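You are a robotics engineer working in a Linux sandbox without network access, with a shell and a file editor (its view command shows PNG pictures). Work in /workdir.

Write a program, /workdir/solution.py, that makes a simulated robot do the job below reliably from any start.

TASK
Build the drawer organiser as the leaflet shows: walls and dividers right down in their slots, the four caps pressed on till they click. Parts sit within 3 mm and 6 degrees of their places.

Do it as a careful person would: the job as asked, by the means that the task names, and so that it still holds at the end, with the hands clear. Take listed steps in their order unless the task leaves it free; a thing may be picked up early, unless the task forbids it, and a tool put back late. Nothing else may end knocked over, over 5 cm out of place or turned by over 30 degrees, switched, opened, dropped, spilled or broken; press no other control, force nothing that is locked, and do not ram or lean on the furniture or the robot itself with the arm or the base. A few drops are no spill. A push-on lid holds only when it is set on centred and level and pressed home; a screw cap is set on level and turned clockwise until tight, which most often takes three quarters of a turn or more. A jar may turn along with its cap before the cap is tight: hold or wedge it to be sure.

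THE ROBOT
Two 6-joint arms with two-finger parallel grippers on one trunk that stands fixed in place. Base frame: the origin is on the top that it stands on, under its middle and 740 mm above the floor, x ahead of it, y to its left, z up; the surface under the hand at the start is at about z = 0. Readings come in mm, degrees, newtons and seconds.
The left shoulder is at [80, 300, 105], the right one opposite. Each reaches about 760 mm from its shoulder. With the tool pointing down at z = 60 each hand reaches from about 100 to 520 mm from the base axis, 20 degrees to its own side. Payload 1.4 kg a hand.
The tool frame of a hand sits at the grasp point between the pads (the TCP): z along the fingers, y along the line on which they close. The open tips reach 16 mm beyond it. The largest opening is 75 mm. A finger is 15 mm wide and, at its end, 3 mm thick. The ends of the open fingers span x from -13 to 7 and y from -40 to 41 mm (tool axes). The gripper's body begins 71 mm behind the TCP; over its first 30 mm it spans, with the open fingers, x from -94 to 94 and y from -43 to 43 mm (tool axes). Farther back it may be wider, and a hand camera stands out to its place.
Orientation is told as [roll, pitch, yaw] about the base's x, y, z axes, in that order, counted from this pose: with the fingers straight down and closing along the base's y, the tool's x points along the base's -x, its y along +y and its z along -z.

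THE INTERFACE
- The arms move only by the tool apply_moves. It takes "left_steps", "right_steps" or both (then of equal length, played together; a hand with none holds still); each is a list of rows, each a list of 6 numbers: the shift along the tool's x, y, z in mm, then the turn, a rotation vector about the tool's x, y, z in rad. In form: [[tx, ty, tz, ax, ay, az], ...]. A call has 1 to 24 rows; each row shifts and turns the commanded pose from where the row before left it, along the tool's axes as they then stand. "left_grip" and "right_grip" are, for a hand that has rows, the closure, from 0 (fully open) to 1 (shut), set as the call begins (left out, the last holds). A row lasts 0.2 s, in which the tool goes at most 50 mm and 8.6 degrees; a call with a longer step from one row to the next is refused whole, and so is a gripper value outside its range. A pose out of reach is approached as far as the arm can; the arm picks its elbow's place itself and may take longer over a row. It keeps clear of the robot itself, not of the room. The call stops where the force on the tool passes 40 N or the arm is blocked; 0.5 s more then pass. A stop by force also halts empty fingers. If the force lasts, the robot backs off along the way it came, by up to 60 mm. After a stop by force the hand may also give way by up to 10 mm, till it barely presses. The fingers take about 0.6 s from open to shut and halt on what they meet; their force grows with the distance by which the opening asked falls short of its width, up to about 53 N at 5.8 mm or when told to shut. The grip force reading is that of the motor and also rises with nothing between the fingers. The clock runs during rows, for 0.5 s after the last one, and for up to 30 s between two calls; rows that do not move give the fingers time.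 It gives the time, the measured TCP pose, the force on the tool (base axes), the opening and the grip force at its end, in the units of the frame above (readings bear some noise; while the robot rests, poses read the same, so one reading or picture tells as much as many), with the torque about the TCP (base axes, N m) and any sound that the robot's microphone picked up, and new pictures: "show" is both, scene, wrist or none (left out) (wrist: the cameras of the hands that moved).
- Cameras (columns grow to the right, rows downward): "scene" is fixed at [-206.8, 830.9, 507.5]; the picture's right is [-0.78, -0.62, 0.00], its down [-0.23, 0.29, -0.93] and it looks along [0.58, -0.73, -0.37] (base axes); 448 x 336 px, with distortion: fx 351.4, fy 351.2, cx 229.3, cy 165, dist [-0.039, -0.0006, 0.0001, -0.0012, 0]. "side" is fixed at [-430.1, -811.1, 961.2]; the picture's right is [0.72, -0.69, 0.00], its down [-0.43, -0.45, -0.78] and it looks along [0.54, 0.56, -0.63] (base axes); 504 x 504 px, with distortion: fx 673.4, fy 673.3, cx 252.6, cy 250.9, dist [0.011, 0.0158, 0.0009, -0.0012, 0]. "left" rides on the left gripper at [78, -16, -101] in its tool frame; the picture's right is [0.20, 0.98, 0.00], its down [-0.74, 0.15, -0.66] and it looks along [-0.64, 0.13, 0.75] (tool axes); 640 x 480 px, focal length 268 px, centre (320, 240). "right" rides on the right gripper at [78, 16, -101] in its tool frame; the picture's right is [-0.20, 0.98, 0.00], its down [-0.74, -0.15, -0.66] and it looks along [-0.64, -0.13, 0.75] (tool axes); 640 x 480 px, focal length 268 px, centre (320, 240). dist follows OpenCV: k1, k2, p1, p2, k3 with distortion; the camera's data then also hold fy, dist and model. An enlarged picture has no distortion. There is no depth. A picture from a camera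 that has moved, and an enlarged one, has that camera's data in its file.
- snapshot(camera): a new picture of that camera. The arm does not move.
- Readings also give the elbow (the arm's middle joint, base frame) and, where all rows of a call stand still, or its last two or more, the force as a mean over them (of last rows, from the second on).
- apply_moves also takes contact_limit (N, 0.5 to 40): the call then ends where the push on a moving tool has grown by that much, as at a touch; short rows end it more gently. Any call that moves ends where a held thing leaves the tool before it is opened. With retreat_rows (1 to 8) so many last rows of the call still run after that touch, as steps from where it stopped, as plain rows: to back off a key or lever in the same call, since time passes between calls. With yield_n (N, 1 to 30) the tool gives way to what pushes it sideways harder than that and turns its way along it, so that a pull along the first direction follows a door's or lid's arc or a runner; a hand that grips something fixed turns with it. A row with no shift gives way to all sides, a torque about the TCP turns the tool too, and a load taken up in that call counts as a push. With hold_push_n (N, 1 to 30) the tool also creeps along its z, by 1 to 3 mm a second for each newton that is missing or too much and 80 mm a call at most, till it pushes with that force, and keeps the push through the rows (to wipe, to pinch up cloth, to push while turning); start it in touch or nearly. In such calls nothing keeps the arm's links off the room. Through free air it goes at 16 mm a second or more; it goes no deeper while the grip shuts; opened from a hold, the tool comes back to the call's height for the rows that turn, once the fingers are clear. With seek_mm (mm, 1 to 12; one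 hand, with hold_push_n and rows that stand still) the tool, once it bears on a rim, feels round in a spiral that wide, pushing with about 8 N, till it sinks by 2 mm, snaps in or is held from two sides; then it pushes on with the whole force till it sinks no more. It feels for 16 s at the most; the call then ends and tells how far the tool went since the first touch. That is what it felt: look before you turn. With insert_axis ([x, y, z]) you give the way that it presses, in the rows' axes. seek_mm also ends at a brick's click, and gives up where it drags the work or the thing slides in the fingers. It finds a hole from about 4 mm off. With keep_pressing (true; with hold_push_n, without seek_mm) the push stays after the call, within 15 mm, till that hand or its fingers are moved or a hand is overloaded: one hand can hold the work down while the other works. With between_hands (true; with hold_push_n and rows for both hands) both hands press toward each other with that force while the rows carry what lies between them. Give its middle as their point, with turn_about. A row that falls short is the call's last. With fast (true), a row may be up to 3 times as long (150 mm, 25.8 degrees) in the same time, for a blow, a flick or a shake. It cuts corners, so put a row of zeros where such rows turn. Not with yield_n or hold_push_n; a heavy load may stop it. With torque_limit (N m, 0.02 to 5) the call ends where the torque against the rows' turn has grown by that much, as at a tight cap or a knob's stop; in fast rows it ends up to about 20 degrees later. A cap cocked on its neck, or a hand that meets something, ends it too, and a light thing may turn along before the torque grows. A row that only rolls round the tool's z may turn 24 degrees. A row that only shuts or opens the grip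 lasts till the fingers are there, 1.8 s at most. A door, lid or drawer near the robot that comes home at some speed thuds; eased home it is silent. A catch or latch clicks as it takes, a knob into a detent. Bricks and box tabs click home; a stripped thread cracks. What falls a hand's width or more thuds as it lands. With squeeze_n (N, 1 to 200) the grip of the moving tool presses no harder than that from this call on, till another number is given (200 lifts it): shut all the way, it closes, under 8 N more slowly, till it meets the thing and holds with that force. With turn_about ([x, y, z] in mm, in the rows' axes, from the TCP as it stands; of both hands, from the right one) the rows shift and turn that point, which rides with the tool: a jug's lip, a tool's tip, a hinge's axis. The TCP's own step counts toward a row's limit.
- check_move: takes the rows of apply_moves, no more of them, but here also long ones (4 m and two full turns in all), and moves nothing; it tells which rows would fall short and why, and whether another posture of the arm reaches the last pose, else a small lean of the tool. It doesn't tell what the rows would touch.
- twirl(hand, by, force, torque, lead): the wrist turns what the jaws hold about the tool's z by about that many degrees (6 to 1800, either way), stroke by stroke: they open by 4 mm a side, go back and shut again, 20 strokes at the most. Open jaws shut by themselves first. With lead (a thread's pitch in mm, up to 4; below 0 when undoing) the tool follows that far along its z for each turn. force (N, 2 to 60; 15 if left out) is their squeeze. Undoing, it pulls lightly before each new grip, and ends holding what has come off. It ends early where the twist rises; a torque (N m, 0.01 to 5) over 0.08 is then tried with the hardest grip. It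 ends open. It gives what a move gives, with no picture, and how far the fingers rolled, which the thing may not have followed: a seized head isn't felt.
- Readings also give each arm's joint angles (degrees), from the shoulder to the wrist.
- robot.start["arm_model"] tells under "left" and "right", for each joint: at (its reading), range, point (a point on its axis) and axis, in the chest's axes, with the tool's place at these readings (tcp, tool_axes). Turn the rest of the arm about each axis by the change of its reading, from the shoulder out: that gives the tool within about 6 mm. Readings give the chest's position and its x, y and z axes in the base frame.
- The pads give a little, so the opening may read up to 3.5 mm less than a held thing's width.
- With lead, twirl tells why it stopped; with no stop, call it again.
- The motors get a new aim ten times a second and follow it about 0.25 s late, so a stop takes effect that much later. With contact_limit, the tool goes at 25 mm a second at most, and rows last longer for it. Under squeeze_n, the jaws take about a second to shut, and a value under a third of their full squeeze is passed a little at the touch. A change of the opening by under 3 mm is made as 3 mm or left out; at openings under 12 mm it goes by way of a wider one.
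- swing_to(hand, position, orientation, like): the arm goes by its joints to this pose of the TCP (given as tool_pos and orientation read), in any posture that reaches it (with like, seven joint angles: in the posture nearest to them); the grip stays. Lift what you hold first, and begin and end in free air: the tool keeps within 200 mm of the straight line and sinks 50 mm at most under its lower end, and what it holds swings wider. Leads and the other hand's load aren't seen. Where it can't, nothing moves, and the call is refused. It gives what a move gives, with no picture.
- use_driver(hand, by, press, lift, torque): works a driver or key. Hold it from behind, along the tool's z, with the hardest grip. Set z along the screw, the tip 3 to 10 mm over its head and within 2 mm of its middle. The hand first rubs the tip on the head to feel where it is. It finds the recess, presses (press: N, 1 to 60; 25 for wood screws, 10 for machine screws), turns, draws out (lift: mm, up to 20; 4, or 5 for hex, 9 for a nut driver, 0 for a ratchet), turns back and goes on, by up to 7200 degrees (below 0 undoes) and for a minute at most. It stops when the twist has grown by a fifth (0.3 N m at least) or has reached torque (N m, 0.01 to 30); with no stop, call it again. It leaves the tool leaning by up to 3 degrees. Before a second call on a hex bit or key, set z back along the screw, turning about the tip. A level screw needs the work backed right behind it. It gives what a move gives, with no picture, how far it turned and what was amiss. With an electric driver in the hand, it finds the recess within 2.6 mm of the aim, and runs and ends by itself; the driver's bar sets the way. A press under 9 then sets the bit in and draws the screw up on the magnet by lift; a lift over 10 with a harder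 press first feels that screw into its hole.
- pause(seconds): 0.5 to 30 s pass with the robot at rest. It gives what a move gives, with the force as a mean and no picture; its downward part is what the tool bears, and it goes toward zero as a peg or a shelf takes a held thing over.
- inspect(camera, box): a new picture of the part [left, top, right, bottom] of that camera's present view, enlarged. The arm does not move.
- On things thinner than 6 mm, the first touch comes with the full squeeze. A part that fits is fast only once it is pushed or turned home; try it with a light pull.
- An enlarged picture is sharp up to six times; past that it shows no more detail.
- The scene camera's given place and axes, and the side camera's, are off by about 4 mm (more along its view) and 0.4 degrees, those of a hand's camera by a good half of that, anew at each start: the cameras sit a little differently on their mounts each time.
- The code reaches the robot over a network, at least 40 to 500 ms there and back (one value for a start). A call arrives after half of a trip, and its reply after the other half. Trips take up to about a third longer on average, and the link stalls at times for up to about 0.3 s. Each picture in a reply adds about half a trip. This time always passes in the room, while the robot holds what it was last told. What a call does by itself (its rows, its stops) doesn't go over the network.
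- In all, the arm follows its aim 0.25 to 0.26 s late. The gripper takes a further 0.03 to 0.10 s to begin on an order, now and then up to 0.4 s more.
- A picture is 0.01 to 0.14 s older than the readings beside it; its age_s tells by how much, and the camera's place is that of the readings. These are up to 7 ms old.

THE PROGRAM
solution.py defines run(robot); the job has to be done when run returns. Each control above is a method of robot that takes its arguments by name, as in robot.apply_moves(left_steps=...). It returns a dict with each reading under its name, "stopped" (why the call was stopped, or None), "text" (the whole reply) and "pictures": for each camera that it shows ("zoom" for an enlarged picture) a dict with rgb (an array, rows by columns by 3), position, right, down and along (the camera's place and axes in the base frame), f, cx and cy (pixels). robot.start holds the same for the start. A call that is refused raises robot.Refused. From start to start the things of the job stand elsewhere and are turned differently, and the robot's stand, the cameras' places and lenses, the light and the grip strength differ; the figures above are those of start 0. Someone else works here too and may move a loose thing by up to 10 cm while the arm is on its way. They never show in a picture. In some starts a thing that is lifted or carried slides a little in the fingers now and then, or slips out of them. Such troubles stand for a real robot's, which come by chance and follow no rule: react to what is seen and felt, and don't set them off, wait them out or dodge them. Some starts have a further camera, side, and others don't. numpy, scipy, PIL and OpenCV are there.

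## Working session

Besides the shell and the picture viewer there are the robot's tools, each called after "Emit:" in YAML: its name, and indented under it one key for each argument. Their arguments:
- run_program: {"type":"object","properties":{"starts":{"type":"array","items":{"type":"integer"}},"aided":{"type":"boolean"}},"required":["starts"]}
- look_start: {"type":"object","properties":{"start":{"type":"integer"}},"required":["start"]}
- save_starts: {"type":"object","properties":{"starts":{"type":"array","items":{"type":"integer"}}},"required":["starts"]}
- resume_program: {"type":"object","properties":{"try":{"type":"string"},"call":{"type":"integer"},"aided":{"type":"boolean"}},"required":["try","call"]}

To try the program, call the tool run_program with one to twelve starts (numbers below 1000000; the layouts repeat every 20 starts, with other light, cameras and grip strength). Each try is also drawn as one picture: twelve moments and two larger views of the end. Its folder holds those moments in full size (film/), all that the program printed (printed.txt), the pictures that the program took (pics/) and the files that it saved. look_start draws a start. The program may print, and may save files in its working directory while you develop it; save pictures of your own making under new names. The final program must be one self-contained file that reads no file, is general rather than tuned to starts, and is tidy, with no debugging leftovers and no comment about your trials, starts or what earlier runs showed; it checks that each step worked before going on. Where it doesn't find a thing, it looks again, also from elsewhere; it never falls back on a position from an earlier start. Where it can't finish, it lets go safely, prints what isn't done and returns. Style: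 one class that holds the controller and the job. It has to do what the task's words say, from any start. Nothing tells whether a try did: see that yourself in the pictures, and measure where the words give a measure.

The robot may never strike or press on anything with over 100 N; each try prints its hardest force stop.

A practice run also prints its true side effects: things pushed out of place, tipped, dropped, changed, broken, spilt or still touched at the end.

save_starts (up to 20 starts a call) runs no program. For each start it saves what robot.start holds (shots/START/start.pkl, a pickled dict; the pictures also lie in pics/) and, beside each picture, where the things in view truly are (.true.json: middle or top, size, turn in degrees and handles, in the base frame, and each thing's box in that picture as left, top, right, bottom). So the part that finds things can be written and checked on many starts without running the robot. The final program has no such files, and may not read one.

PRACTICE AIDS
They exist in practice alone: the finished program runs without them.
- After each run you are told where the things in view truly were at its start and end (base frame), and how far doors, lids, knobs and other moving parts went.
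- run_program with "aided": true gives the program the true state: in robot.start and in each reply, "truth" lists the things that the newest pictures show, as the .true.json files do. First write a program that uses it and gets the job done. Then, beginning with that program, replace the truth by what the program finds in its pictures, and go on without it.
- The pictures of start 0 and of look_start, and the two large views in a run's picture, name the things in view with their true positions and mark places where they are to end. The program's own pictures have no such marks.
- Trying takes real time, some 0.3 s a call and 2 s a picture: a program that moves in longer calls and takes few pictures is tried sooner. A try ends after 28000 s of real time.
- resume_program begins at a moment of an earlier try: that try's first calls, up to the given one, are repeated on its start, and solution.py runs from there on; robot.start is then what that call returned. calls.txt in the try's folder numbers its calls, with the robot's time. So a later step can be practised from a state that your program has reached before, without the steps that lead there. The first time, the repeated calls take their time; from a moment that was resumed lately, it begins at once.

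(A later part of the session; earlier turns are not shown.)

Emit:
run_program:
  starts: [420,421,423,424,426,428,430,433,436,437]
  aided: true

```text
start 420: the program ran to its end; ended at 3003 s after 1779 calls; force stops 0; side effects: none; picture: runs/056_start420/film.png
truly, at the start (base frame, mm): organiser bottom middle [310.0, -68.0, 6.0], turned -1.0 degrees; corner post middle [377.0, 328.0, 41.0], turned -166.0 degrees; corner post middle [435.0, 96.0, 32.0], turned 102.0 degrees; corner post middle [405.0, 224.0, 41.0], turned -90.0 degrees; corner post middle [375.0, 130.0, 41.0], turned -27.0 degrees; long organiser wall middle [248.0, 255.0, 37.0], turned -90.0 degrees; short organiser wall middle [353.0, -248.0, 37.0], turned -11.0 degrees; long organiser wall middle [294.0, 255.0, 37.0], turned -90.0 degrees; short organiser wall middle [344.0, -295.0, 37.0], turned -11.0 degrees; long divider middle [340.0, 255.0, 37.0], turned -90.0 degrees; cross divider middle [335.0, -342.0, 37.0], turned -11.0 degrees; cross divider middle [326.0, -389.0, 37.0], turned -11.0 degrees; cross divider middle [317.0, -436.0, 37.0], turned -11.0 degrees; post cap middle [438.0, 359.0, 18.0], turned 39.0 degrees; post cap middle [470.0, 286.0, 19.0], turned -90.0 degrees; post cap middle [470.0, 224.0, 19.0], turned -90.0 degrees
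truly, at the end (base frame, mm): organiser bottom middle [310.0, -70.0, 6.0], turned 0.0 degrees; corner post middle [434.0, 17.0, 35.0], turned 180.0 degrees; corner post middle [433.0, -159.0, 35.0], turned 90.0 degrees; corner post middle [188.0, 19.0, 35.0], turned -90.0 degrees; corner post middle [187.0, -157.0, 35.0], turned 0.0 degrees; long organiser wall middle [312.0, 18.0, 40.0], turned 0.0 degrees; short organiser wall middle [434.0, -70.0, 40.0], turned 90.0 degrees; long organiser wall middle [310.0, -158.0, 40.0], turned 0.0 degrees; short organiser wall middle [188.0, -68.0, 40.0], turned 90.0 degrees; long divider middle [340.0, 255.0, 37.0], turned -90.0 degrees; cross divider middle [335.0, -342.0, 37.0], turned -11.0 degrees; cross divider middle [326.0, -389.0, 37.0], turned -11.0 degrees; cross divider middle [317.0, -436.0, 37.0], turned -11.0 degrees; post cap middle [438.0, 359.0, 18.0], turned 39.0 degrees; post cap middle [470.0, 286.0, 19.0], turned -90.0 degrees; post cap middle [470.0, 224.0, 19.0], turned -90.0 degrees
Stopped: experiment over
Not done: long divider, cross divider, cross divider, cross divider, cap, cap, cap, cap
failed 1

start 421: the program ran to its end; ended at 2394 s after 1752 calls; force stops 0; side effects: none; picture: runs/056_start421/film.png
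truly, at the start (base frame, mm): organiser bottom middle [351.0, 23.0, 6.0], turned -177.0 degrees; corner post middle [405.0, 448.0, 41.0], turned -90.0 degrees; corner post middle [390.0, 201.0, 32.0], turned -43.0 degrees; corner post middle [405.0, 324.0, 41.0], turned -90.0 degrees; corner post middle [405.0, 262.0, 41.0], turned -90.0 degrees; long organiser wall middle [248.0, 355.0, 37.0], turned -90.0 degrees; short organiser wall middle [335.0, -160.0, 37.0], turned 0.0 degrees; long organiser wall middle [294.0, 355.0, 37.0], turned -90.0 degrees; short organiser wall middle [335.0, -208.0, 37.0], turned 0.0 degrees; long divider middle [340.0, 355.0, 37.0], turned -90.0 degrees; cross divider middle [335.0, -256.0, 37.0], turned 0.0 degrees; cross divider middle [334.0, -304.0, 37.0], turned 0.0 degrees; cross divider middle [334.0, -352.0, 37.0], turned 0.0 degrees; post cap middle [496.0, 455.0, 18.0], turned -170.0 degrees; post cap middle [431.0, 376.0, 18.0], turned 86.0 degrees; post cap middle [470.0, 324.0, 19.0], turned -90.0 degrees
truly, at the end (base frame, mm): organiser bottom middle [351.0, 23.0, 6.0], turned -177.0 degrees; corner post middle [223.0, 103.0, 35.0], turned -87.0 degrees; corner post middle [469.0, 118.0, 35.0], turned -176.0 degrees; corner post middle [480.0, -58.0, 35.0], turned 93.0 degrees; corner post middle [234.0, -72.0, 35.0], turned 4.0 degrees; long organiser wall middle [357.0, -65.0, 40.0], turned -177.0 degrees; short organiser wall middle [474.0, 29.0, 40.0], turned -87.0 degrees; long organiser wall middle [346.0, 110.0, 40.0], turned -177.0 degrees; short organiser wall middle [228.0, 15.0, 40.0], turned 94.0 degrees; long divider middle [340.0, 355.0, 37.0], turned -90.0 degrees; cross divider middle [335.0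, -256.0, 37.0], turned 0.0 degrees; cross divider middle [334.0, -304.0, 37.0], turned 0.0 degrees; cross divider middle [334.0, -352.0, 37.0], turned 0.0 degrees; post cap middle [496.0, 455.0, 18.0], turned -170.0 degrees; post cap middle [431.0, 376.0, 18.0], turned 86.0 degrees; post cap middle [470.0, 324.0, 19.0], turned -90.0 degrees
Stopped: experiment over
Not done: long divider, cross divider, cross divider, cross divider, cap, cap, cap, cap
failed 1

start 423: the program ran to its end; ended at 2471 s after 1835 calls; force stops 0; side effects: none; picture: runs/056_start423/film.png
truly, at the start (base frame, mm): organiser bottom middle [360.0, -50.0, 6.0], turned -90.0 degrees; corner post middle [398.0, 350.0, 41.0], turned -93.0 degrees; corner post middle [524.0, 85.0, 32.0], turned -73.0 degrees; corner post middle [392.0, 226.0, 41.0], turned -93.0 degrees; corner post middle [389.0, 164.0, 41.0], turned -93.0 degrees; long organiser wall middle [237.0, 265.0, 37.0], turned -93.0 degrees; short organiser wall middle [322.0, -244.0, 37.0], turned -7.0 degrees; long organiser wall middle [283.0, 263.0, 37.0], turned -93.0 degrees; short organiser wall middle [316.0, -292.0, 37.0], turned -7.0 degrees; long divider middle [329.0, 260.0, 37.0], turned -93.0 degrees; cross divider middle [310.0, -339.0, 37.0], turned -7.0 degrees; cross divider middle [304.0, -387.0, 37.0], turned -7.0 degrees; cross divider middle [298.0, -435.0, 37.0], turned -7.0 degrees; post cap middle [463.0, 347.0, 19.0], turned -93.0 degrees; post cap middle [434.0, 277.0, 18.0], turned -80.0 degrees; post cap middle [481.0, 227.0, 17.0], turned 2.0 degrees
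truly, at the end (base frame, mm): organiser bottom middle [360.0, -50.0, 6.0], turned -90.0 degrees; corner post middle [448.0, -173.0, 35.0], turned 90.0 degrees; corner post middle [448.0, 73.0, 35.0], turned 180.0 degrees; corner post middle [272.0, -173.0, 35.0], turned 0.0 degrees; corner post middle [272.0, 73.0, 35.0], turned -90.0 degrees; long organiser wall middle [448.0, -49.0, 40.0], turned -90.0 degrees; short organiser wall middle [360.0, 73.0, 40.0], turned 0.0 degrees; long organiser wall middle [271.0, -50.0, 40.0], turned -90.0 degrees; short organiser wall middle [361.0, -173.0, 40.0], turned 0.0 degrees; long divider middle [328.0, 260.0, 37.0], turned -93.0 degrees; cross divider middle [310.0, -339.0, 37.0], turned -7.0 degrees; cross divider middle [304.0, -387.0, 37.0], turned -7.0 degrees; cross divider middle [298.0, -434.0, 37.0], turned -7.0 degrees; post cap middle [463.0, 347.0, 19.0], turned -93.0 degrees; post cap middle [433.0, 277.0, 18.0], turned -80.0 degrees; post cap middle [481.0, 227.0, 17.0], turned 2.0 degrees
Stopped: experiment over
Not done: long divider, cross divider, cross divider, cross divider, cap, cap, cap, cap
failed 0

start 424: the program ran to its end; ended at 2752 s after 1785 calls; force stops 0; side effects: none; picture: runs/056_start424/film.png
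truly, at the start (base frame, mm): organiser bottom middle [371.0, -158.0, 6.0], turned -1.0 degrees; corner post middle [355.0, 248.0, 41.0], turned -90.0 degrees; corner post middle [355.0, 186.0, 41.0], turned -90.0 degrees; corner post middle [393.0, 7.0, 18.0], turned 29.0 degrees; corner post middle [319.0, 56.0, 37.0], turned 90.0 degrees; long organiser wall middle [198.0, 155.0, 37.0], turned -90.0 degrees; short organiser wall middle [239.0, -365.0, 37.0], turned 5.0 degrees; long organiser wall middle [244.0, 155.0, 37.0], turned -90.0 degrees; short organiser wall middle [243.0, -412.0, 37.0], turned 5.0 degrees; long divider middle [288.0, 155.0, 37.0], turned -90.0 degrees; cross divider middle [247.0, -460.0, 37.0], turned 5.0 degrees; cross divider middle [250.0, -508.0, 37.0], turned 5.0 degrees; cross divider middle [254.0, -556.0, 37.0], turned 5.0 degrees; post cap middle [451.0, 240.0, 18.0], turned 85.0 degrees; post cap middle [420.0, 186.0, 19.0], turned -90.0 degrees; post cap middle [383.0, 136.0, 18.0], turned 122.0 degrees
truly, at the end (base frame, mm): organiser bottom middle [371.0, -158.0, 6.0], turned -1.0 degrees; corner post middle [492.0, -249.0, 35.0], turned 89.0 degrees; corner post middle [496.0, -72.0, 35.0], turned 179.0 degrees; corner post middle [250.0, -67.0, 35.0], turned -92.0 degrees; corner post middle [246.0, -243.0, 35.0], turned -1.0 degrees; long organiser wall middle [374.0, -70.0, 40.0], turned 179.0 degrees; short organiser wall middle [494.0, -160.0, 40.0], turned -91.0 degrees; long organiser wall middle [370.0, -246.0, 40.0], turned 179.0 degrees; short organiser wall middle [248.0, -155.0, 40.0], turned 89.0 degrees; long divider middle [288.0, 155.0, 37.0], turned -90.0 degrees; cross divider middle [247.0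, -460.0, 37.0], turned 5.0 degrees; cross divider middle [250.0, -508.0, 37.0], turned 5.0 degrees; cross divider middle [254.0, -556.0, 37.0], turned 5.0 degrees; post cap middle [451.0, 240.0, 18.0], turned 85.0 degrees; post cap middle [420.0, 186.0, 19.0], turned -90.0 degrees; post cap middle [383.0, 136.0, 18.0], turned 123.0 degrees
Stopped: experiment over
Not done: long divider, cross divider, cross divider, cross divider, cap, cap, cap, cap
failed 0

start 426: the program ran to its end; ended at 2816 s after 1817 calls; force stops 0; side effects: none; picture: runs/056_start426/film.png
truly, at the start (base frame, mm): organiser bottom middle [355.0, -167.0, 6.0], turned 3.0 degrees; corner post middle [405.0, 248.0, 41.0], turned -90.0 degrees; corner post middle [405.0, 186.0, 41.0], turned -90.0 degrees; corner post middle [365.0, 93.0, 21.0], turned 18.0 degrees; corner post middle [455.0, -7.0, 12.0], turned 60.0 degrees; long organiser wall middle [248.0, 155.0, 37.0], turned -90.0 degrees; short organiser wall middle [282.0, -345.0, 37.0], turned 10.0 degrees; long organiser wall middle [294.0, 155.0, 37.0], turned -90.0 degrees; short organiser wall middle [290.0, -392.0, 37.0], turned 10.0 degrees; long divider middle [340.0, 155.0, 37.0], turned -90.0 degrees; cross divider middle [298.0, -440.0, 37.0], turned 10.0 degrees; cross divider middle [307.0, -487.0, 37.0], turned 10.0 degrees; cross divider middle [315.0, -534.0, 37.0], turned 10.0 degrees; post cap middle [470.0, 248.0, 19.0], turned -90.0 degrees; post cap middle [433.0, 146.0, 17.0], turned -8.0 degrees; post cap middle [470.0, 124.0, 19.0], turned -90.0 degrees
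truly, at the end (base frame, mm): organiser bottom middle [356.0, -167.0, 6.0], turned 3.0 degrees; corner post middle [483.0, -249.0, 35.0], turned 93.0 degrees; corner post middle [474.0, -73.0, 35.0], turned -177.0 degrees; corner post middle [228.0, -85.0, 35.0], turned -87.0 degrees; corner post middle [237.0, -261.0, 35.0], turned 3.0 degrees; long organiser wall middle [351.0, -79.0, 40.0], turned -177.0 degrees; short organiser wall middle [478.0, -160.0, 40.0], turned 93.0 degrees; long organiser wall middle [360.0, -255.0, 40.0], turned -177.0 degrees; short organiser wall middle [233.0, -173.0, 40.0], turned 93.0 degrees; long divider middle [340.0, 155.0, 37.0], turned -90.0 degrees; cross divider middle [298.0, -440.0, 37.0], turned 10.0 degrees; cross divider middle [307.0, -487.0, 37.0], turned 10.0 degrees; cross divider middle [315.0, -534.0, 37.0], turned 10.0 degrees; post cap middle [470.0, 248.0, 19.0], turned -90.0 degrees; post cap middle [433.0, 146.0, 17.0], turned -8.0 degrees; post cap middle [470.0, 124.0, 19.0], turned -90.0 degrees
Stopped: experiment over
Not done: long divider, cross divider, cross divider, cross divider, cap, cap, cap, cap
failed 0

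start 428: the program ran to its end; ended at 2594 s after 1826 calls; force stops 0; side effects: none; picture: runs/056_start428/film.png
truly, at the start (base frame, mm): organiser bottom middle [374.0, -148.0, 6.0], turned -172.0 degrees; corner post middle [405.0, 298.0, 41.0], turned -90.0 degrees; corner post middle [535.0, 49.0, 32.0], turned 177.0 degrees; corner post middle [372.0, 183.0, 41.0], turned 11.0 degrees; corner post middle [377.0, 127.0, 41.0], turned 93.0 degrees; long organiser wall middle [248.0, 205.0, 37.0], turned -90.0 degrees; short organiser wall middle [294.0, -315.0, 37.0], turned -4.0 degrees; long organiser wall middle [294.0, 205.0, 37.0], turned -90.0 degrees; short organiser wall middle [291.0, -363.0, 37.0], turned -4.0 degrees; long divider middle [340.0, 205.0, 37.0], turned -90.0 degrees; cross divider middle [288.0, -410.0, 37.0], turned -4.0 degrees; cross divider middle [285.0, -458.0, 37.0], turned -4.0 degrees; cross divider middle [282.0, -506.0, 37.0], turned -4.0 degrees; post cap middle [502.0, 299.0, 18.0], turned 73.0 degrees; post cap middle [431.0, 241.0, 17.0], turned 69.0 degrees; post cap middle [470.0, 174.0, 19.0], turned -90.0 degrees
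truly, at the end (base frame, mm): organiser bottom middle [374.0, -148.0, 6.0], turned -172.0 degrees; corner post middle [239.0, -79.0, 35.0], turned -82.0 degrees; corner post middle [483.0, -43.0, 35.0], turned -172.0 degrees; corner post middle [265.0, -254.0, 35.0], turned 8.0 degrees; corner post middle [509.0, -217.0, 35.0], turned 98.0 degrees; long organiser wall middle [361.0, -61.0, 40.0], turned -172.0 degrees; short organiser wall middle [252.0, -166.0, 40.0], turned 98.0 degrees; long organiser wall middle [386.0, -236.0, 40.0], turned -172.0 degrees; short organiser wall middle [495.0, -129.0, 40.0], turned -81.0 degrees; long divider middle [340.0, 205.0, 37.0], turned -90.0 degrees; cross divider middle [288.0, -411.0, 37.0], turned -4.0 degrees; cross divider middle [285.0, -458.0, 37.0], turned -4.0 degrees; cross divider middle [282.0, -506.0, 37.0], turned -4.0 degrees; post cap middle [502.0, 299.0, 18.0], turned 73.0 degrees; post cap middle [431.0, 241.0, 17.0], turned 69.0 degrees; post cap middle [470.0, 174.0, 19.0], turned -90.0 degrees
Stopped: experiment over
Not done: long divider, cross divider, cross divider, cross divider, cap, cap, cap, cap
failed 2

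start 430: the program ran to its end; ended at 1783 s after 1271 calls; force stops 0; side effects: none; picture: runs/056_start430/film.png
truly, at the start (base frame, mm): organiser bottom middle [334.0, -109.0, 6.0], turned -169.0 degrees; corner post middle [369.0, 274.0, 21.0], turned -28.0 degrees; corner post middle [430.0, 31.0, 19.0], turned -79.0 degrees; corner post middle [405.0, 174.0, 41.0], turned -90.0 degrees; corner post middle [382.0, 81.0, 41.0], turned 82.0 degrees; long organiser wall middle [248.0, 205.0, 37.0], turned -90.0 degrees; short organiser wall middle [325.0, -311.0, 37.0], turned 0.0 degrees; long organiser wall middle [294.0, 205.0, 37.0], turned -90.0 degrees; short organiser wall middle [325.0, -359.0, 37.0], turned 0.0 degrees; long divider middle [338.0, 205.0, 37.0], turned -90.0 degrees; cross divider middle [325.0, -407.0, 37.0], turned 0.0 degrees; cross divider middle [326.0, -455.0, 37.0], turned 0.0 degrees; cross divider middle [326.0, -503.0, 37.0], turned 0.0 degrees; post cap middle [524.0, 273.0, 9.0], turned -179.0 degrees; post cap middle [382.0, 235.0, 17.0], turned -31.0 degrees; post cap middle [470.0, 174.0, 19.0], turned -90.0 degrees
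truly, at the end (base frame, mm): organiser bottom middle [394.0, -331.0, 6.0], turned 132.0 degrees; corner post middle [379.0, -180.0, 35.0], turned -139.0 degrees; corner post middle [559.0, -436.0, 12.0], turned 10.0 degrees; corner post middle [247.0, -297.0, 35.0], turned -49.0 degrees; corner post middle [341.0, -548.0, 12.0], turned -35.0 degrees; long organiser wall middle [536.0, -324.0, 11.0], turned 131.0 degrees; short organiser wall middle [430.0, -511.0, 11.0], turned -122.0 degrees; long organiser wall middle [294.0, 205.0, 37.0], turned -90.0 degrees; short organiser wall middle [248.0, -449.0, 37.0], turned -40.0 degrees; long divider middle [341.0, 205.0, 37.0], turned -90.0 degrees; cross divider middle [218.0, -486.0, 37.0], turned -40.0 degrees; cross divider middle [187.0, -523.0, 37.0], turned -40.0 degrees; cross divider middle [156.0, -560.0, 37.0], turned -40.0 degrees; post cap middle [524.0, 273.0, 9.0], turned -179.0 degrees; post cap middle [382.0, 235.0, 17.0], turned -31.0 degrees; post cap middle [470.0, 174.0, 19.0], turned -90.0 degrees
Stopped: the bottom was lost from sight
Not done: long wall, long wall, short wall, long divider, cross divider, cross divider, cross divider, cap, cap, cap, cap
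failed 0

start 433: the program ran to its end; ended at 3158 s after 1848 calls; force stops 0; side effects: none; picture: runs/056_start433/film.png
truly, at the start (base frame, mm): organiser bottom middle [400.0, 18.0, 6.0], turned 10.0 degrees; corner post middle [361.0, 406.0, 41.0], turned -95.0 degrees; corner post middle [355.0, 344.0, 41.0], turned -95.0 degrees; corner post middle [350.0, 282.0, 41.0], turned -95.0 degrees; corner post middle [368.0, 231.0, 41.0], turned -120.0 degrees; long organiser wall middle [196.0, 327.0, 37.0], turned -95.0 degrees; short organiser wall middle [293.0, -213.0, 37.0], turned 0.0 degrees; long organiser wall middle [242.0, 323.0, 37.0], turned -95.0 degrees; short organiser wall middle [294.0, -261.0, 37.0], turned 0.0 degrees; long divider middle [288.0, 319.0, 37.0], turned -95.0 degrees; cross divider middle [294.0, -309.0, 37.0], turned 0.0 degrees; cross divider middle [294.0, -357.0, 37.0], turned 0.0 degrees; cross divider middle [294.0, -405.0, 37.0], turned 0.0 degrees; post cap middle [401.0, 404.0, 18.0], turned 66.0 degrees; post cap middle [420.0, 338.0, 19.0], turned -95.0 degrees; post cap middle [414.0, 277.0, 19.0], turned -95.0 degrees
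truly, at the end (base frame, mm): organiser bottom middle [400.0, 18.0, 6.0], turned 10.0 degrees; corner post middle [293.0, -89.0, 35.0], turned 9.0 degrees; corner post middle [263.0, 85.0, 35.0], turned -80.0 degrees; corner post middle [506.0, 126.0, 35.0], turned -170.0 degrees; corner post middle [536.0, -48.0, 35.0], turned 100.0 degrees; long organiser wall middle [385.0, 105.0, 40.0], turned -170.0 degrees; short organiser wall middle [521.0, 40.0, 40.0], turned -80.0 degrees; long organiser wall middle [415.0, -69.0, 40.0], turned -170.0 degrees; short organiser wall middle [278.0, -2.0, 40.0], turned 100.0 degrees; long divider middle [288.0, 319.0, 37.0], turned -95.0 degrees; cross divider middle [294.0, -309.0, 37.0], turned 0.0 degrees; cross divider middle [294.0, -357.0, 37.0], turned 0.0 degrees; cross divider middle [294.0, -405.0, 37.0], turned 0.0 degrees; post cap middle [401.0, 404.0, 18.0], turned 66.0 degrees; post cap middle [420.0, 338.0, 19.0], turned -95.0 degrees; post cap middle [415.0, 277.0, 19.0], turned -95.0 degrees
Stopped: experiment over
Not done: long divider, cross divider, cross divider, cross divider, cap, cap, cap, cap
failed 1

start 436: the program ran to its end; ended at 2479 s after 1670 calls; force stops 0; side effects: none; picture: runs/056_start436/film.png
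truly, at the start (base frame, mm): organiser bottom middle [339.0, -3.0, 6.0], turned -84.0 degrees; corner post middle [429.0, 404.0, 41.0], turned 19.0 degrees; corner post middle [405.0, 336.0, 41.0], turned -90.0 degrees; corner post middle [448.0, 140.0, 12.0], turned 46.0 degrees; corner post middle [369.0, 241.0, 21.0], turned 16.0 degrees; long organiser wall middle [248.0, 305.0, 37.0], turned -90.0 degrees; short organiser wall middle [265.0, -206.0, 37.0], turned 7.0 degrees; long organiser wall middle [294.0, 305.0, 37.0], turned -90.0 degrees; short organiser wall middle [270.0, -254.0, 37.0], turned 7.0 degrees; long divider middle [338.0, 305.0, 37.0], turned -90.0 degrees; cross divider middle [276.0, -301.0, 37.0], turned 7.0 degrees; cross divider middle [281.0, -349.0, 37.0], turned 7.0 degrees; cross divider middle [287.0, -397.0, 37.0], turned 7.0 degrees; post cap middle [500.0, 398.0, 18.0], turned -64.0 degrees; post cap middle [503.0, 343.0, 18.0], turned -54.0 degrees; post cap middle [495.0, 203.0, 18.0], turned -116.0 degrees
truly, at the end (base frame, mm): organiser bottom middle [339.0, -3.0, 6.0], turned -84.0 degrees; corner post middle [414.0, 128.0, 35.0], turned -174.0 degrees; corner post middle [439.0, -117.0, 35.0], turned 96.0 degrees; corner post middle [239.0, 110.0, 35.0], turned -84.0 degrees; corner post middle [264.0, -134.0, 35.0], turned 6.0 degrees; long organiser wall middle [427.0, 6.0, 40.0], turned 96.0 degrees; short organiser wall middle [327.0, 119.0, 40.0], turned 6.0 degrees; long organiser wall middle [251.0, -12.0, 40.0], turned 96.0 degrees; short organiser wall middle [351.0, -126.0, 40.0], turned 6.0 degrees; long divider middle [339.0, 305.0, 37.0], turned -90.0 degrees; cross divider middle [276.0, -301.0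, 37.0], turned 7.0 degrees; cross divider middle [281.0, -349.0, 37.0], turned 7.0 degrees; cross divider middle [287.0, -397.0, 37.0], turned 7.0 degrees; post cap middle [500.0, 398.0, 18.0], turned -64.0 degrees; post cap middle [503.0, 343.0, 18.0], turned -54.0 degrees; post cap middle [495.0, 203.0, 18.0], turned -116.0 degrees
Stopped: experiment over
Not done: long divider, cross divider, cross divider, cross divider, cap, cap, cap, cap
failed 1

start 437: the program ran to its end; ended at 2822 s after 2000 calls; force stops 0; side effects: none; picture: runs/056_start437/film.png
truly, at the start (base frame, mm): organiser bottom middle [437.0, 53.0, 6.0], turned 177.0 degrees; corner post middle [466.0, 458.0, 30.0], turned -91.0 degrees; corner post middle [516.0, 203.0, 32.0], turned 68.0 degrees; corner post middle [405.0, 324.0, 41.0], turned -90.0 degrees; corner post middle [371.0, 193.0, 12.0], turned -56.0 degrees; long organiser wall middle [248.0, 355.0, 37.0], turned -90.0 degrees; short organiser wall middle [329.0, -163.0, 37.0], turned 11.0 degrees; long organiser wall middle [294.0, 355.0, 37.0], turned -90.0 degrees; short organiser wall middle [338.0, -211.0, 37.0], turned 11.0 degrees; long divider middle [340.0, 355.0, 37.0], turned -90.0 degrees; cross divider middle [346.0, -258.0, 37.0], turned 11.0 degrees; cross divider middle [355.0, -305.0, 37.0], turned 11.0 degrees; cross divider middle [364.0, -352.0, 37.0], turned 11.0 degrees; post cap middle [378.0, 449.0, 18.0], turned -76.0 degrees; post cap middle [430.0, 395.0, 17.0], turned 106.0 degrees; post cap middle [470.0, 324.0, 19.0], turned -90.0 degrees
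truly, at the end (base frame, mm): organiser bottom middle [432.0, 52.0, 6.0], turned 177.0 degrees; corner post middle [314.0, 147.0, 35.0], turned -93.0 degrees; corner post middle [550.0, -43.0, 35.0], turned 87.0 degrees; corner post middle [560.0, 133.0, 35.0], turned 177.0 degrees; corner post middle [305.0, -29.0, 35.0], turned -3.0 degrees; long organiser wall middle [428.0, -36.0, 40.0], turned 177.0 degrees; short organiser wall middle [555.0, 45.0, 40.0], turned 87.0 degrees; long organiser wall middle [438.0, 140.0, 40.0], turned 177.0 degrees; short organiser wall middle [309.0, 59.0, 40.0], turned 87.0 degrees; long divider middle [339.0, 355.0, 37.0], turned -90.0 degrees; cross divider middle [346.0, -258.0, 37.0], turned 11.0 degrees; cross divider middle [355.0, -305.0, 37.0], turned 11.0 degrees; cross divider middle [364.0, -352.0, 37.0], turned 11.0 degrees; post cap middle [377.0, 449.0, 18.0], turned -76.0 degrees; post cap middle [429.0, 395.0, 17.0], turned 106.0 degrees; post cap middle [469.0, 324.0, 19.0], turned -90.0 degrees
Stopped: experiment over
Not done: long divider, cross divider, cross divider, cross divider, cap, cap, cap, cap
failed 0
```

```bash
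cd /workdir/dev; tail -60 ../runs/056_start430/say.txt | cut -c1-220; wc -l ../runs/056_*/trials.txt
```

```text
plate right 1 [-0.1 -0.3 -0.1]
hold 1 0.95 0.96 75 mv 0.41  [-0. -0.  0. -0. -0. -0.]
calibrate right 0.82 281
plate right 1 [-0.1 -0.2 -0. ]
hold 1 0.97 0.97 75 mv 0.40  [-0.  0.  0. -0. -0. -0.]
witness [-0.5] [  6.4 190.7  39.8]
calibrate left 0.80 548
plate left 1 [-0.3 -0.   0.1]
calibrate right 0.81 322
plate right 0 [ 0.1 -0.  -0. ]
calibrate left 0.82 493
hold 2 0.93 0.93 205 mv 0.02  [-0.   0.  -0.4  0.1  0.1 -0. ]
over [ 1.  -3.9 58.8  1.  -3.  60. ]
in 1225 [ 0.9  0.2 43.6  0.9  1.  44.9]
lower 1225 [ 0.9  0.2 43.6  0.9  1.  44.9] 0
lower 1226 [ 0.1 -0.2 33.4  0.1  0.3 34.6] 0
over [ 1.7 -1.  30.5  1.7 -0.1 31.6]
in 1233 [-0.5 -1.1 25.  -0.5  0.2 25. ]
over [ 1.5 -0.3 28.9  1.5 -0.2 29.6]
in 1240 [ 1.   0.4 19.1  1.  -0.1 18.7]
lower 1240 [ 1.   0.4 19.1  1.  -0.1 18.7] 0
lower 1241 [-0.2 -0.2  9.3 -0.2 -0.3  8.8] 0
lower 1242 [-2.  -0.3  4.4 -2.  -0.6  1.9] 0
lower 1243 [-1.8 -0.6  4.  -1.8 -0.6  1.1] 0
lower 1244 [-1.8 -0.5  4.  -1.9 -0.5  1.1] 1
[1249] heard: thud
calibrate left 0.06 631
calibrate left 0.07 628
calibrate left 0.21 674
calibrate left 0.19 926
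NO PLATE left
calibrate left 0.05 674
calibrate left 0.04 677
calibrate left 0.10 709
calibrate left 0.18 870
NO PLATE left
calibrate left 0.07 567
calibrate left 0.07 538
calibrate left 0.14 442
calibrate left 0.27 570
NO PLATE left
TRACE Traceback (most recent call last):
  File "solution.py", line 2535, in run
    stage()
    ~~~~~^^
  File "solution.py", line 2510, in build
    self.advance(kinds)
    ~~~~~~~~~~~~^^^^^^^
  File "solution.py", line 2664, in adv
    return advance(s,kinds)
  File "solution.py", line 2420, in advance
    done = self.put(plan.hand, plan.goal)
  File "solution.py", line 2152, in put
    if depth > 3.5 and part.kind not in SMALL and not self.review() or not self.holding(hand):
                                                      ~~~~~~~~~~~^^
  File "solution.py", line 2494, in review
    raise RuntimeError("the bottom was lost from sight")
RuntimeError: the bottom was lost from sight

checkpoint end 1271 t39 cpu82 mb400
    92 ../runs/056_start420/trials.txt
    96 ../runs/056_start421/trials.txt
    96 ../runs/056_start423/trials.txt
    94 ../runs/056_start424/trials.txt
    96 ../runs/056_start426/trials.txt
    96 ../runs/056_start428/trials.txt
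    48 ../runs/056_start430/trials.txt
    94 ../runs/056_start433/trials.txt
    96 ../runs/056_start436/trials.txt
    96 ../runs/056_start437/trials.txt
   904 total
```

View /workdir/runs/056_start430/film.png

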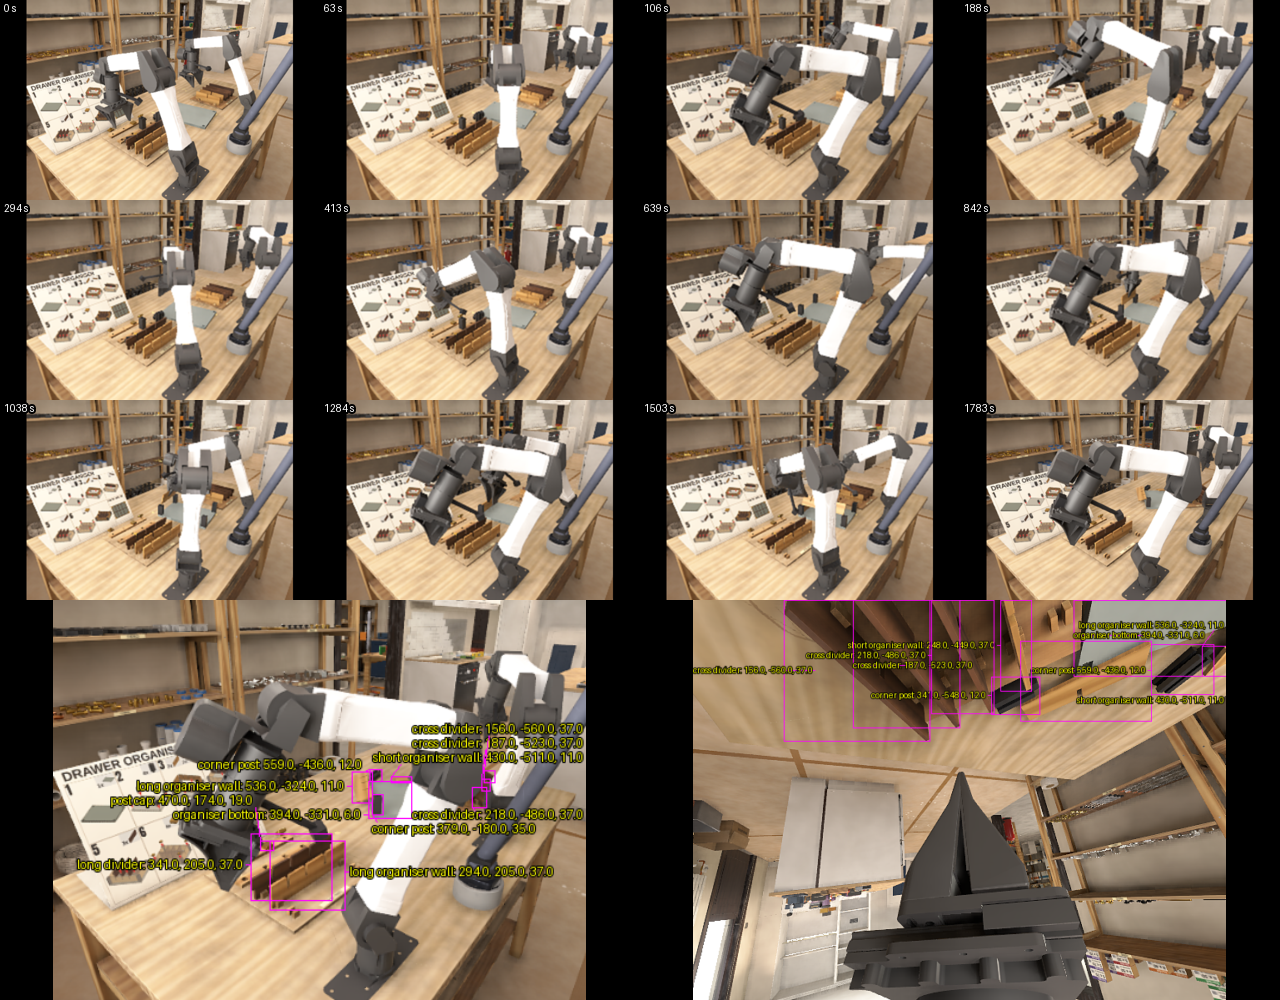

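```bash
cd /workdir/dev; grep -n "^12[345][0-9] " ../runs/056_start430/log.txt | cut -c1-260; grep -n "PLAN" ../runs/056_start430/say.txt | tail -6 | cut -c1-200; ls ../runs/056_start430/ | tail -30; ls ../runs/056_start430/pics | tail -12
```

```text
1230:1230 apply_moves right rows 1 pos [282.5, -22.4, 83.2] F [-0.7, -0.9, -1.1] M [0.0, 0.03, 0.02] w 5.3 J [53.4, 10.5, 0.0, 102.3, 50.2, 103.9, 39.6] right joints allow a turn about the tool's z of: [80.0, -160.0]
1231:1231 apply_moves right rows 1 pos [282.9, -23.2, 83.3] F [-1.0, -0.9, -0.5] M [0.03, 0.03, 0.03] w 5.3 J [53.4, 10.5, 0.0, 102.3, 50.2, 104.2, 39.1] right joints allow a turn about the tool's z of: [80.0, -160.0]
1232:1232 apply_moves right rows 1 pos [281.3, -22.4, 84.5] F [-1.3, -3.9, -2.6] M [0.02, -0.03, -0.02] w 5.3 J [53.5, 10.6, 0.0, 101.8, 50.9, 103.9, 39.3] right joints allow a turn about the tool's z of: [80.0, -160.0]
1233:1233 apply_moves right rows 6 pos [284.3, -23.4, 78.3] F [1.0, 1.7, 6.3] M [-0.14, 0.45, 0.02] w 5.3 J [52.9, 10.4, 0.0, 103.6, 48.5, 103.6, 38.9] right joints allow a turn about the tool's z of: [80.0, -160.0]
1234:1234 apply_moves right rows 2 pos [283.0, -23.6, 83.7] F [-0.6, 0.1, -2.8] M [0.01, 0.02, 0.01] w 5.3 J [53.1, 10.2, 0.0, 102.6, 50.0, 103.6, 39.0] right joints allow a turn about the tool's z of: [80.0, -160.0]
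1235:1235 apply_moves right rows 1 pos [282.4, -23.1, 85.7] F [-0.2, -0.7, -1.4] M [0.0, -0.02, 0.01] w 5.3 J [53.2, 10.3, 0.0, 102.1, 50.6, 103.6, 39.5] right joints allow a turn about the tool's z of: [80.0, -170.0]
1236:1236 apply_moves right rows 1 pos [280.7, -22.3, 84.1] F [-1.4, -3.5, -0.9] M [0.0, 0.04, -0.01] w 5.3 J [53.8, 10.0, 0.0, 102.7, 50.0, 104.3, 39.8] right joints allow a turn about the tool's z of: [80.0, -170.0]
1237:1237 apply_moves right rows 1 pos [281.9, -24.3, 84.2] F [0.3, -0.1, -0.5] M [0.0, -0.04, -0.05] w 5.3 J [53.2, 10.0, 0.0, 102.7, 50.2, 103.7, 39.2] right joints allow a turn about the tool's z of: [80.0, -160.0]
1238:1238 apply_moves right rows 1 pos [281.7, -23.4, 85.0] F [1.8, 2.2, 0.7] M [-0.01, 0.07, -0.04] w 5.3 J [53.3, 10.3, 0.0, 102.2, 50.7, 103.8, 39.5] right joints allow a turn about the tool's z of: [80.0, -160.0]
1239:1239 apply_moves right rows 1 pos [282.4, -23.7, 82.5] F [1.5, 3.2, -0.1] M [-0.02, 0.0, 0.0] w 5.3 J [53.1, 10.3, 0.0, 102.8, 49.9, 103.8, 39.5] right joints allow a turn about the tool's z of: [80.0, -160.0]
1240:1240 apply_moves right rows 6 pos [282.4, -23.8, 72.0] F [-0.2, -0.6, 0.6] M [-0.03, 0.02, 0.01] w 5.3 J [53.2, 10.5, 0.0, 105.0, 47.3, 103.8, 39.5] right joints allow a turn about the tool's z of: [80.0, -160.0]
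1241:1241 apply_moves right rows 4 pos [283.8, -23.4, 62.2] F [1.5, 2.6, 0.6] M [-0.03, 0.06, -0.03] w 5.3 J [53.1, 11.2, 0.0, 106.4, 45.1, 103.8, 39.4] right joints allow a turn about the tool's z of: [80.0, -160.0]
1242:1242 apply_moves right rows 4 pos [285.2, -23.0, 56.0] F [0.0, 0.5, 1.6] M [0.02, -0.22, -0.02] w 5.3 J [53.1, 11.3, 0.0, 107.8, 43.1, 104.1, 39.3] right joints allow a turn about the tool's z of: [80.0, -160.0]
1243:1243 apply_moves right rows 4 pos [284.9, -23.0, 55.5] F [-1.0, 0.9, 3.3] M [0.01, -0.44, 0.0] w 5.3 J [53.0, 11.2, 0.0, 108.1, 42.7, 104.0, 39.3] right joints allow a turn about the tool's z of: [80.0, -160.0]
1244:1244 apply_moves right rows 4 pos [285.0, -23.1, 55.5] F [-2.2, -0.5, 2.8] M [0.0, -0.3, -0.03] w 5.3 J [53.0, 11.2, 0.0, 108.1, 42.7, 104.0, 39.3] right joints allow a turn about the tool's z of: [80.0, -160.0]
1245:1245 apply_moves right rows 4 pos [285.0, -23.1, 55.5] F [-1.0, -0.2, 2.7] M [0.0, -0.27, -0.03] w 5.3 J [53.0, 11.2, 0.0, 108.1, 42.7, 104.0, 39.3] right joints allow a turn about the tool's z of: [80.0, -160.0]
1246:1246 apply_moves right rows 1 pos [285.1, -23.6, 55.7] F [-0.5, 0.9, 0.2] M [-0.01, -0.01, -0.02] w 5.3 J [53.0, 10.9, 0.0, 108.4, 42.4, 104.0, 39.2] right joints allow a turn about the tool's z of: [80.0, -160.0]
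1247:1247 apply_moves right rows 17 pos [284.3, -25.6, 118.8] F [0.0, 0.7, -1.4] M [-0.01, 0.04, 0.05] w 5.3 J [52.7, 8.8, 0.0, 96.4, 56.9, 103.6, 38.9] right joints allow a turn about the tool's z of: [80.0, -160.0]
1248:1248 check every row is in reach
1249:1249 apply_moves right rows 24 pos [210.5, -475.9, 208.3] F [1.3, 0.0, 1.0] M [0.03, 0.0, -0.03] w 5.3 J [-49.9, -22.3, 0.0, 104.8, 68.8, 89.8, 1.7] right joints allow a turn about the tool's z of: [120.0, -130.0] / heard: thud
1250:1250 apply_moves right rows 5 pos [189.9, -483.4, 210.6] F [0.7, 0.5, -0.3] M [0.0, 0.02, -0.02] w 5.3 J [-55.0, -23.9, 0.0, 105.4, 69.4, 89.6, -0.1] right joints allow a turn about the tool's z of: [130.0, -130.0]
1251:1251 check every row is in reach
1252:1252 apply_moves left rows 15 pos [324.7, 30.4, 157.4] F [0.2, -0.8, 0.3] M [-0.03, 0.01, -0.01] w 0.0 J [21.8, 23.7, 0.0, 89.8, 62.1, 31.1, 24.9] left joints allow a turn about the tool's z of: [150.0, -90.0]
1253:1253 snapshot  taken
1254:1254 check every row is in reach
1255:1255 apply_moves left rows 7 pos [373.7, 13.5, 184.9] F [-1.4, 0.2, -0.3] M [0.03, 0.01, 0.0] w 0.0 J [19.8, 29.7, 0.0, 80.3, 59.6, 25.8, 44.6] left joints allow a turn about the tool's z of: [170.0, -70.0]
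1256:1256 snapshot  taken
1257:1257 check every row is in reach
1258:1258 apply_moves left rows 8 pos [375.7, -6.2, 227.7] F [0.0, -0.2, -1.3] M [-0.02, 0.01, -0.01] w 0.0 J [25.1, 19.0, 0.0, 78.2, 52.3, 43.7, 50.2] left joints allow a turn about the tool's z of: [170.0, -60.0]
1259:1259 snapshot  taken
109:PLAN 394 post held [381. 291.  23.] -> [123. -88.] left hand over 10.39 t11 cpu53 mb400
115:PLAN 416 post held [352.  73. 143.] -> [123. -88.] right put 0.89 t11 cpu53 mb400
136:PLAN 445 short wall loose [ 319. -314.    9.] -> [-123.    0.] right put 2.67 t12 cpu55 mb400
140:PLAN 452 short wall held [ 319. -314.    9.] -> [-123.    0.] right put 1.89 t12 cpu56 mb400
242:PLAN 901 long wall loose [249. 204.   9.] -> [  0. -88.] right put 2.01 t25 cpu71 mb400
246:PLAN 916 long wall held [250. 204.  10.] -> [  0. -88.] right put 0.99 t26 cpu71 mb400
v0774_hold.pkl
v0786_hold.pkl
v0798_hold.pkl
v0880_hold.pkl
v0908_sight.pkl
v0920_hold.pkl
v0932_hold.pkl
v0944_hold.pkl
v0952_hold.pkl
v0964_hold.pkl
v0974_hold.pkl
v0992_hold.pkl
v1004_hold.pkl
v1014_hold.pkl
v1024_hold.pkl
v1033_hold.pkl
v1045_hold.pkl
v1066_hold.pkl
v1078_hold.pkl
v1088_hold.pkl
v1098_hold.pkl
v1107_hold.pkl
v1119_hold.pkl
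v1141_hold.pkl
v1148_hold.pkl
v1160_hold.pkl
v1172_hold.pkl
v1184_hold.pkl
v1196_hold.pkl
v1218_hold.pkl
936_zoom.json
936_zoom.png
965_right.json
965_right.png
976_right.json
976_right.png
977_right.json
977_right.png
988_right.json
988_right.png
989_right.json
989_right.png
```

```bash
cd /workdir/dev; sed -n 60,201p src/b_shapes.py
```

```text
def cap_shape(ridges, r=1.4):
    edges = peg_edges("cap")
    normals = [np.zeros(3)] * len(edges)
    core = np.array(loft(square(12 - r, 12 - r, r), square(12 - r, 12 - r, 9 - r)))
    for angle, (a, b) in product(np.radians([9, 33, 57, 81] + [45] * ridges), core):
        first, second = (np.sign(a - [0, 0, 4.5]) * np.eye(3))[a == b]
        normals.append(np.cos(angle) * first + np.sin(angle) * second)
        edges.append((a + (r - .15) * normals[-1], b + (r - .15) * normals[-1]))
    return make_shape(edges, [[(-11.4, -11.4, .6), (11.4, 11.4, 8.4)], [(-4, -4, -6.5), (4, 4, 1)],
                              [(-3.1, -3.1, -8), (3.1, 3.1, 0)]], 3,
                      [[(-12, -12, 0), (12, 12, 9)], [(-4, -4, -8), (4, 4, 0)]], normals, 12 * ridges)


def panel_shape(length, foot, top_notches=(), low_notches=()):
    """A 6 mm board along x with eased edges; its lower half is foot long."""
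    def notch(x, z, way):
        return [(x + a * way, z - b * way) for a, b in
                ((4.9, 0), (3.4, 1.5), (3.4, 27.5), (-3.4, 27.5), (-3.4, 1.5), (-4.9, 0))]

    def half(end, notches):
        stops = [-end, *(x + side for x in notches for side in (-3.4, 3.4)), end]
        return zip(stops[::2], stops[1::2])

    face, end = 2.88, [(foot / 2 - 1.5, 0), (foot / 2, 1.5)]
    end += [(foot / 2, 27.5), (length / 2, 27.5)] * (length > foot) + [(length / 2, 55)]
    outline = ([p for x in low_notches for p in notch(x, 0, -1)] + end
               + [p for x in top_notches[::-1] for p in notch(x, 55, 1)]
               + [(-x, z) for x, z in end[::-1]])
    boxes = ([[(a, -face, 0), (b, face, 28)] for a, b in half(foot / 2, low_notches)]
             + [[(a, -face, 27.5), (b, face, 55)] for a, b in half(length / 2, top_notches)])
    return make_shape(loft(*([(x, y, z) for x, z in outline] for y in (-face, face))), boxes, 4,
                      [[(-length / 2, -3, 0), (length / 2, 3, 55)]])


def joined(pieces):
    """One shape from (shape, pose) pairs that are square to each other."""
    edges = np.vstack([carry(T, shape.edges) for shape, T in pieces if not shape.normals.any()])
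    boxes = np.vstack([np.sort(carry(T, shape.boxes), 1) for shape, T in pieces])
    solids = np.vstack([np.sort(carry(T, shape.solids), 1) for shape, T in pieces])
    return make_shape(edges, boxes, 4, solids)


def block_shape(*boxes):
    edges = [edge for (a, b, c), (d, e, f) in boxes for edge in loft(
        *(square((d - a) / 2, (e - b) / 2, z, (a + d) / 2, (b + e) / 2) for z in (c, f)))]
    return make_shape(edges, boxes, 5)


def rack_shape(half_width, front, back, rows, holders, strips=()):
    """A board with pairs of holders for rows of panels, and strips for posts and caps."""
    return block_shape([(-half_width, front, 0), (half_width, back, 9)],
                       *([(x - 8, y + side - 3.5, 9), (x + 8, y + side + 3.5, 21)]
                         for x in (-holders, holders) for y in rows for side in (-7, 7)),
                       *([(-112, y - 13, 9), (112, y + 13, 18)] for y in strips))


def middle_of(shape, T):
    return carry(T, shape.middle[None])[..., 0, :]


def corners_of(box):
    return np.array(list(product(*box.T)))


def blocked(origins, targets, boxes):
    """Whether one of the boxes lies between each origin and its target."""
    way = targets - origins
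    scale = 1 / np.where(np.abs(way) < 1e-9, 1e-9, way)[..., None, :]
    a = (boxes[:, 0] + .1 - origins[..., None, :]) * scale
    b = (boxes[:, 1] - .1 - origins[..., None, :]) * scale
    enter, leave = np.minimum(a, b).max(-1), np.maximum(a, b).min(-1)
    return ((enter < leave) & (enter < 1) & (leave > 0)).any(-1)


def in_sight(shape, index, eyes):
    """Whether these edge points show from the eyes, given in the shape's frame."""
    rays = shape.points[index] - eyes
    facing, along = ((rays * axis[index]).sum(-1) / norm(rays) for axis in (shape.normals, shape.directions))
    free = ~blocked(eyes, eyes + rays * (2 if shape.normals.any() else 1), shape.boxes)
    return (np.abs(along) < .97) & np.where(shape.ridges[index], facing < -.8 * np.abs(1 - along ** 2) ** .5,
                                            free & (np.abs(facing) < .21))


def sphere_points(count):
    z = 1 - (2 * np.arange(count) + 1) / count
    angle = np.arange(count) * np.pi * (3 - 5 ** .5)
    return np.c_[np.sqrt(1 - z * z) * np.cos(angle), np.sqrt(1 - z * z) * np.sin(angle), z]


COMPASS = sphere_points(300)


def sight_table(shape):
    """A thinned set of the shape's edge points, and which of them show from each COMPASS way."""
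    if shape.sight is None:
        pick = np.random.default_rng(0).permutation(len(shape.points))[:440 if shape.normals.any() else 240]
        eyes = shape.middle + COMPASS * max(250, 2 * shape.radius)
        shows = in_sight(shape, pick, eyes[:, None])
        shape.sight = np.float32(shape.points[pick]), np.float32(shape.directions[pick]), shows
    return shape.sight


BAYS = (-70.2, -16, 45.8)
SHAPES = {"bottom": bottom_shape(), "post": post_shape(), "cap": cap_shape(True),
          "long wall": panel_shape(233, 233, BAYS), "short wall": panel_shape(163, 163, (0,)),
          "long divider": panel_shape(252, 239, BAYS),
          "cross divider": panel_shape(182, 169, (), (0,))}
OUTLINES = {**SHAPES, "cap": cap_shape(False)}
PEGS = {"cap": make_shape(peg_edges("cap"), SHAPES["cap"].boxes, 1),
        "post": make_shape(peg_edges("post")[4:], SHAPES["post"].boxes, 1)}

# The two racks, each with the panels that it is loaded with.
RACKS = [(rack_shape(132, -78, 211, (-46, 0, 46), 102, (111, 176)),
          [(kind, shift(0, y, 9.3)) for kind, y in zip(2 * ["long wall"] + ["long divider"], (-46, 0, 46))]),
         (rack_shape(114, -119, 119, (-96, -48, 0, 48, 96), 57),
          [(kind, shift(0, y, 9.3)) for kind, y in zip(2 * ["short wall"] + 3 * ["cross divider"],
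                                                       (96, 48, 0, -48, -96))])]

# The leaflet's leaning face, and the stand as a whole; both from the middle of its foot.
SHEET = make_shape(loft([(x, y * .4695, y * .883) for x, y, _ in square(212.5, 152.5, 0, 0, 152.5)]),
                   [[(-212, 0, 0), (212, 1, 1)]], 8)
STAND = block_shape(*([(-215, y * .4695 - 3, 0), (215, 200, y * .883 + 10)] for y in range(0, 305, 12)))

# Each kind's places in the bottom's frame, and the turns that leave it as it is.
CORNERS = [shift(x, y, 12) @ turn("z", 180 + 90 * i) for i, (x, y, _) in enumerate(square(123, 88, 0))]
PLACES = {"post": CORNERS,
          "long wall": [shift(0, y, 12) for y in (-88, 88)],
          "short wall": [shift(x, 0, 12) @ turn("z", 90) for x in (-123, 123)],
          "long divider": [shift(0, 0, 12)],
          "cross divider": [shift(x, 0, 12) @ turn("z", 90) for x in BAYS],
          "cap": [shift(z=55) @ corner for corner in CORNERS]}
ALIKE = {kind: turn("z", np.arange(0, 360, step)) for kind, step in (
    ("post", 360), ("long wall", 360), ("short wall", 180), ("long divider", 360),
    ("cross divider", 180), ("cap", 90))}
SMALL = ("post", "cap")
STEPS = (("post",), ("long wall", "short wall"), ("long divider",), ("cross divider",), ("cap",))

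# The heights over its seat at which a part has to find a mouth, and its lowest points.
MOUTHS = {"post": (9,), "cap": (8,), **{kind: (55, 27.5) for kind in PLACES if kind not in SMALL}}
FEET = {kind: np.array([(0, 0, -MOUTHS[kind][0])] if kind in SMALL else
                       [(x, 0, 0) for x in SHAPES[kind].solids[0, :, 0]]) for kind in PLACES}
```

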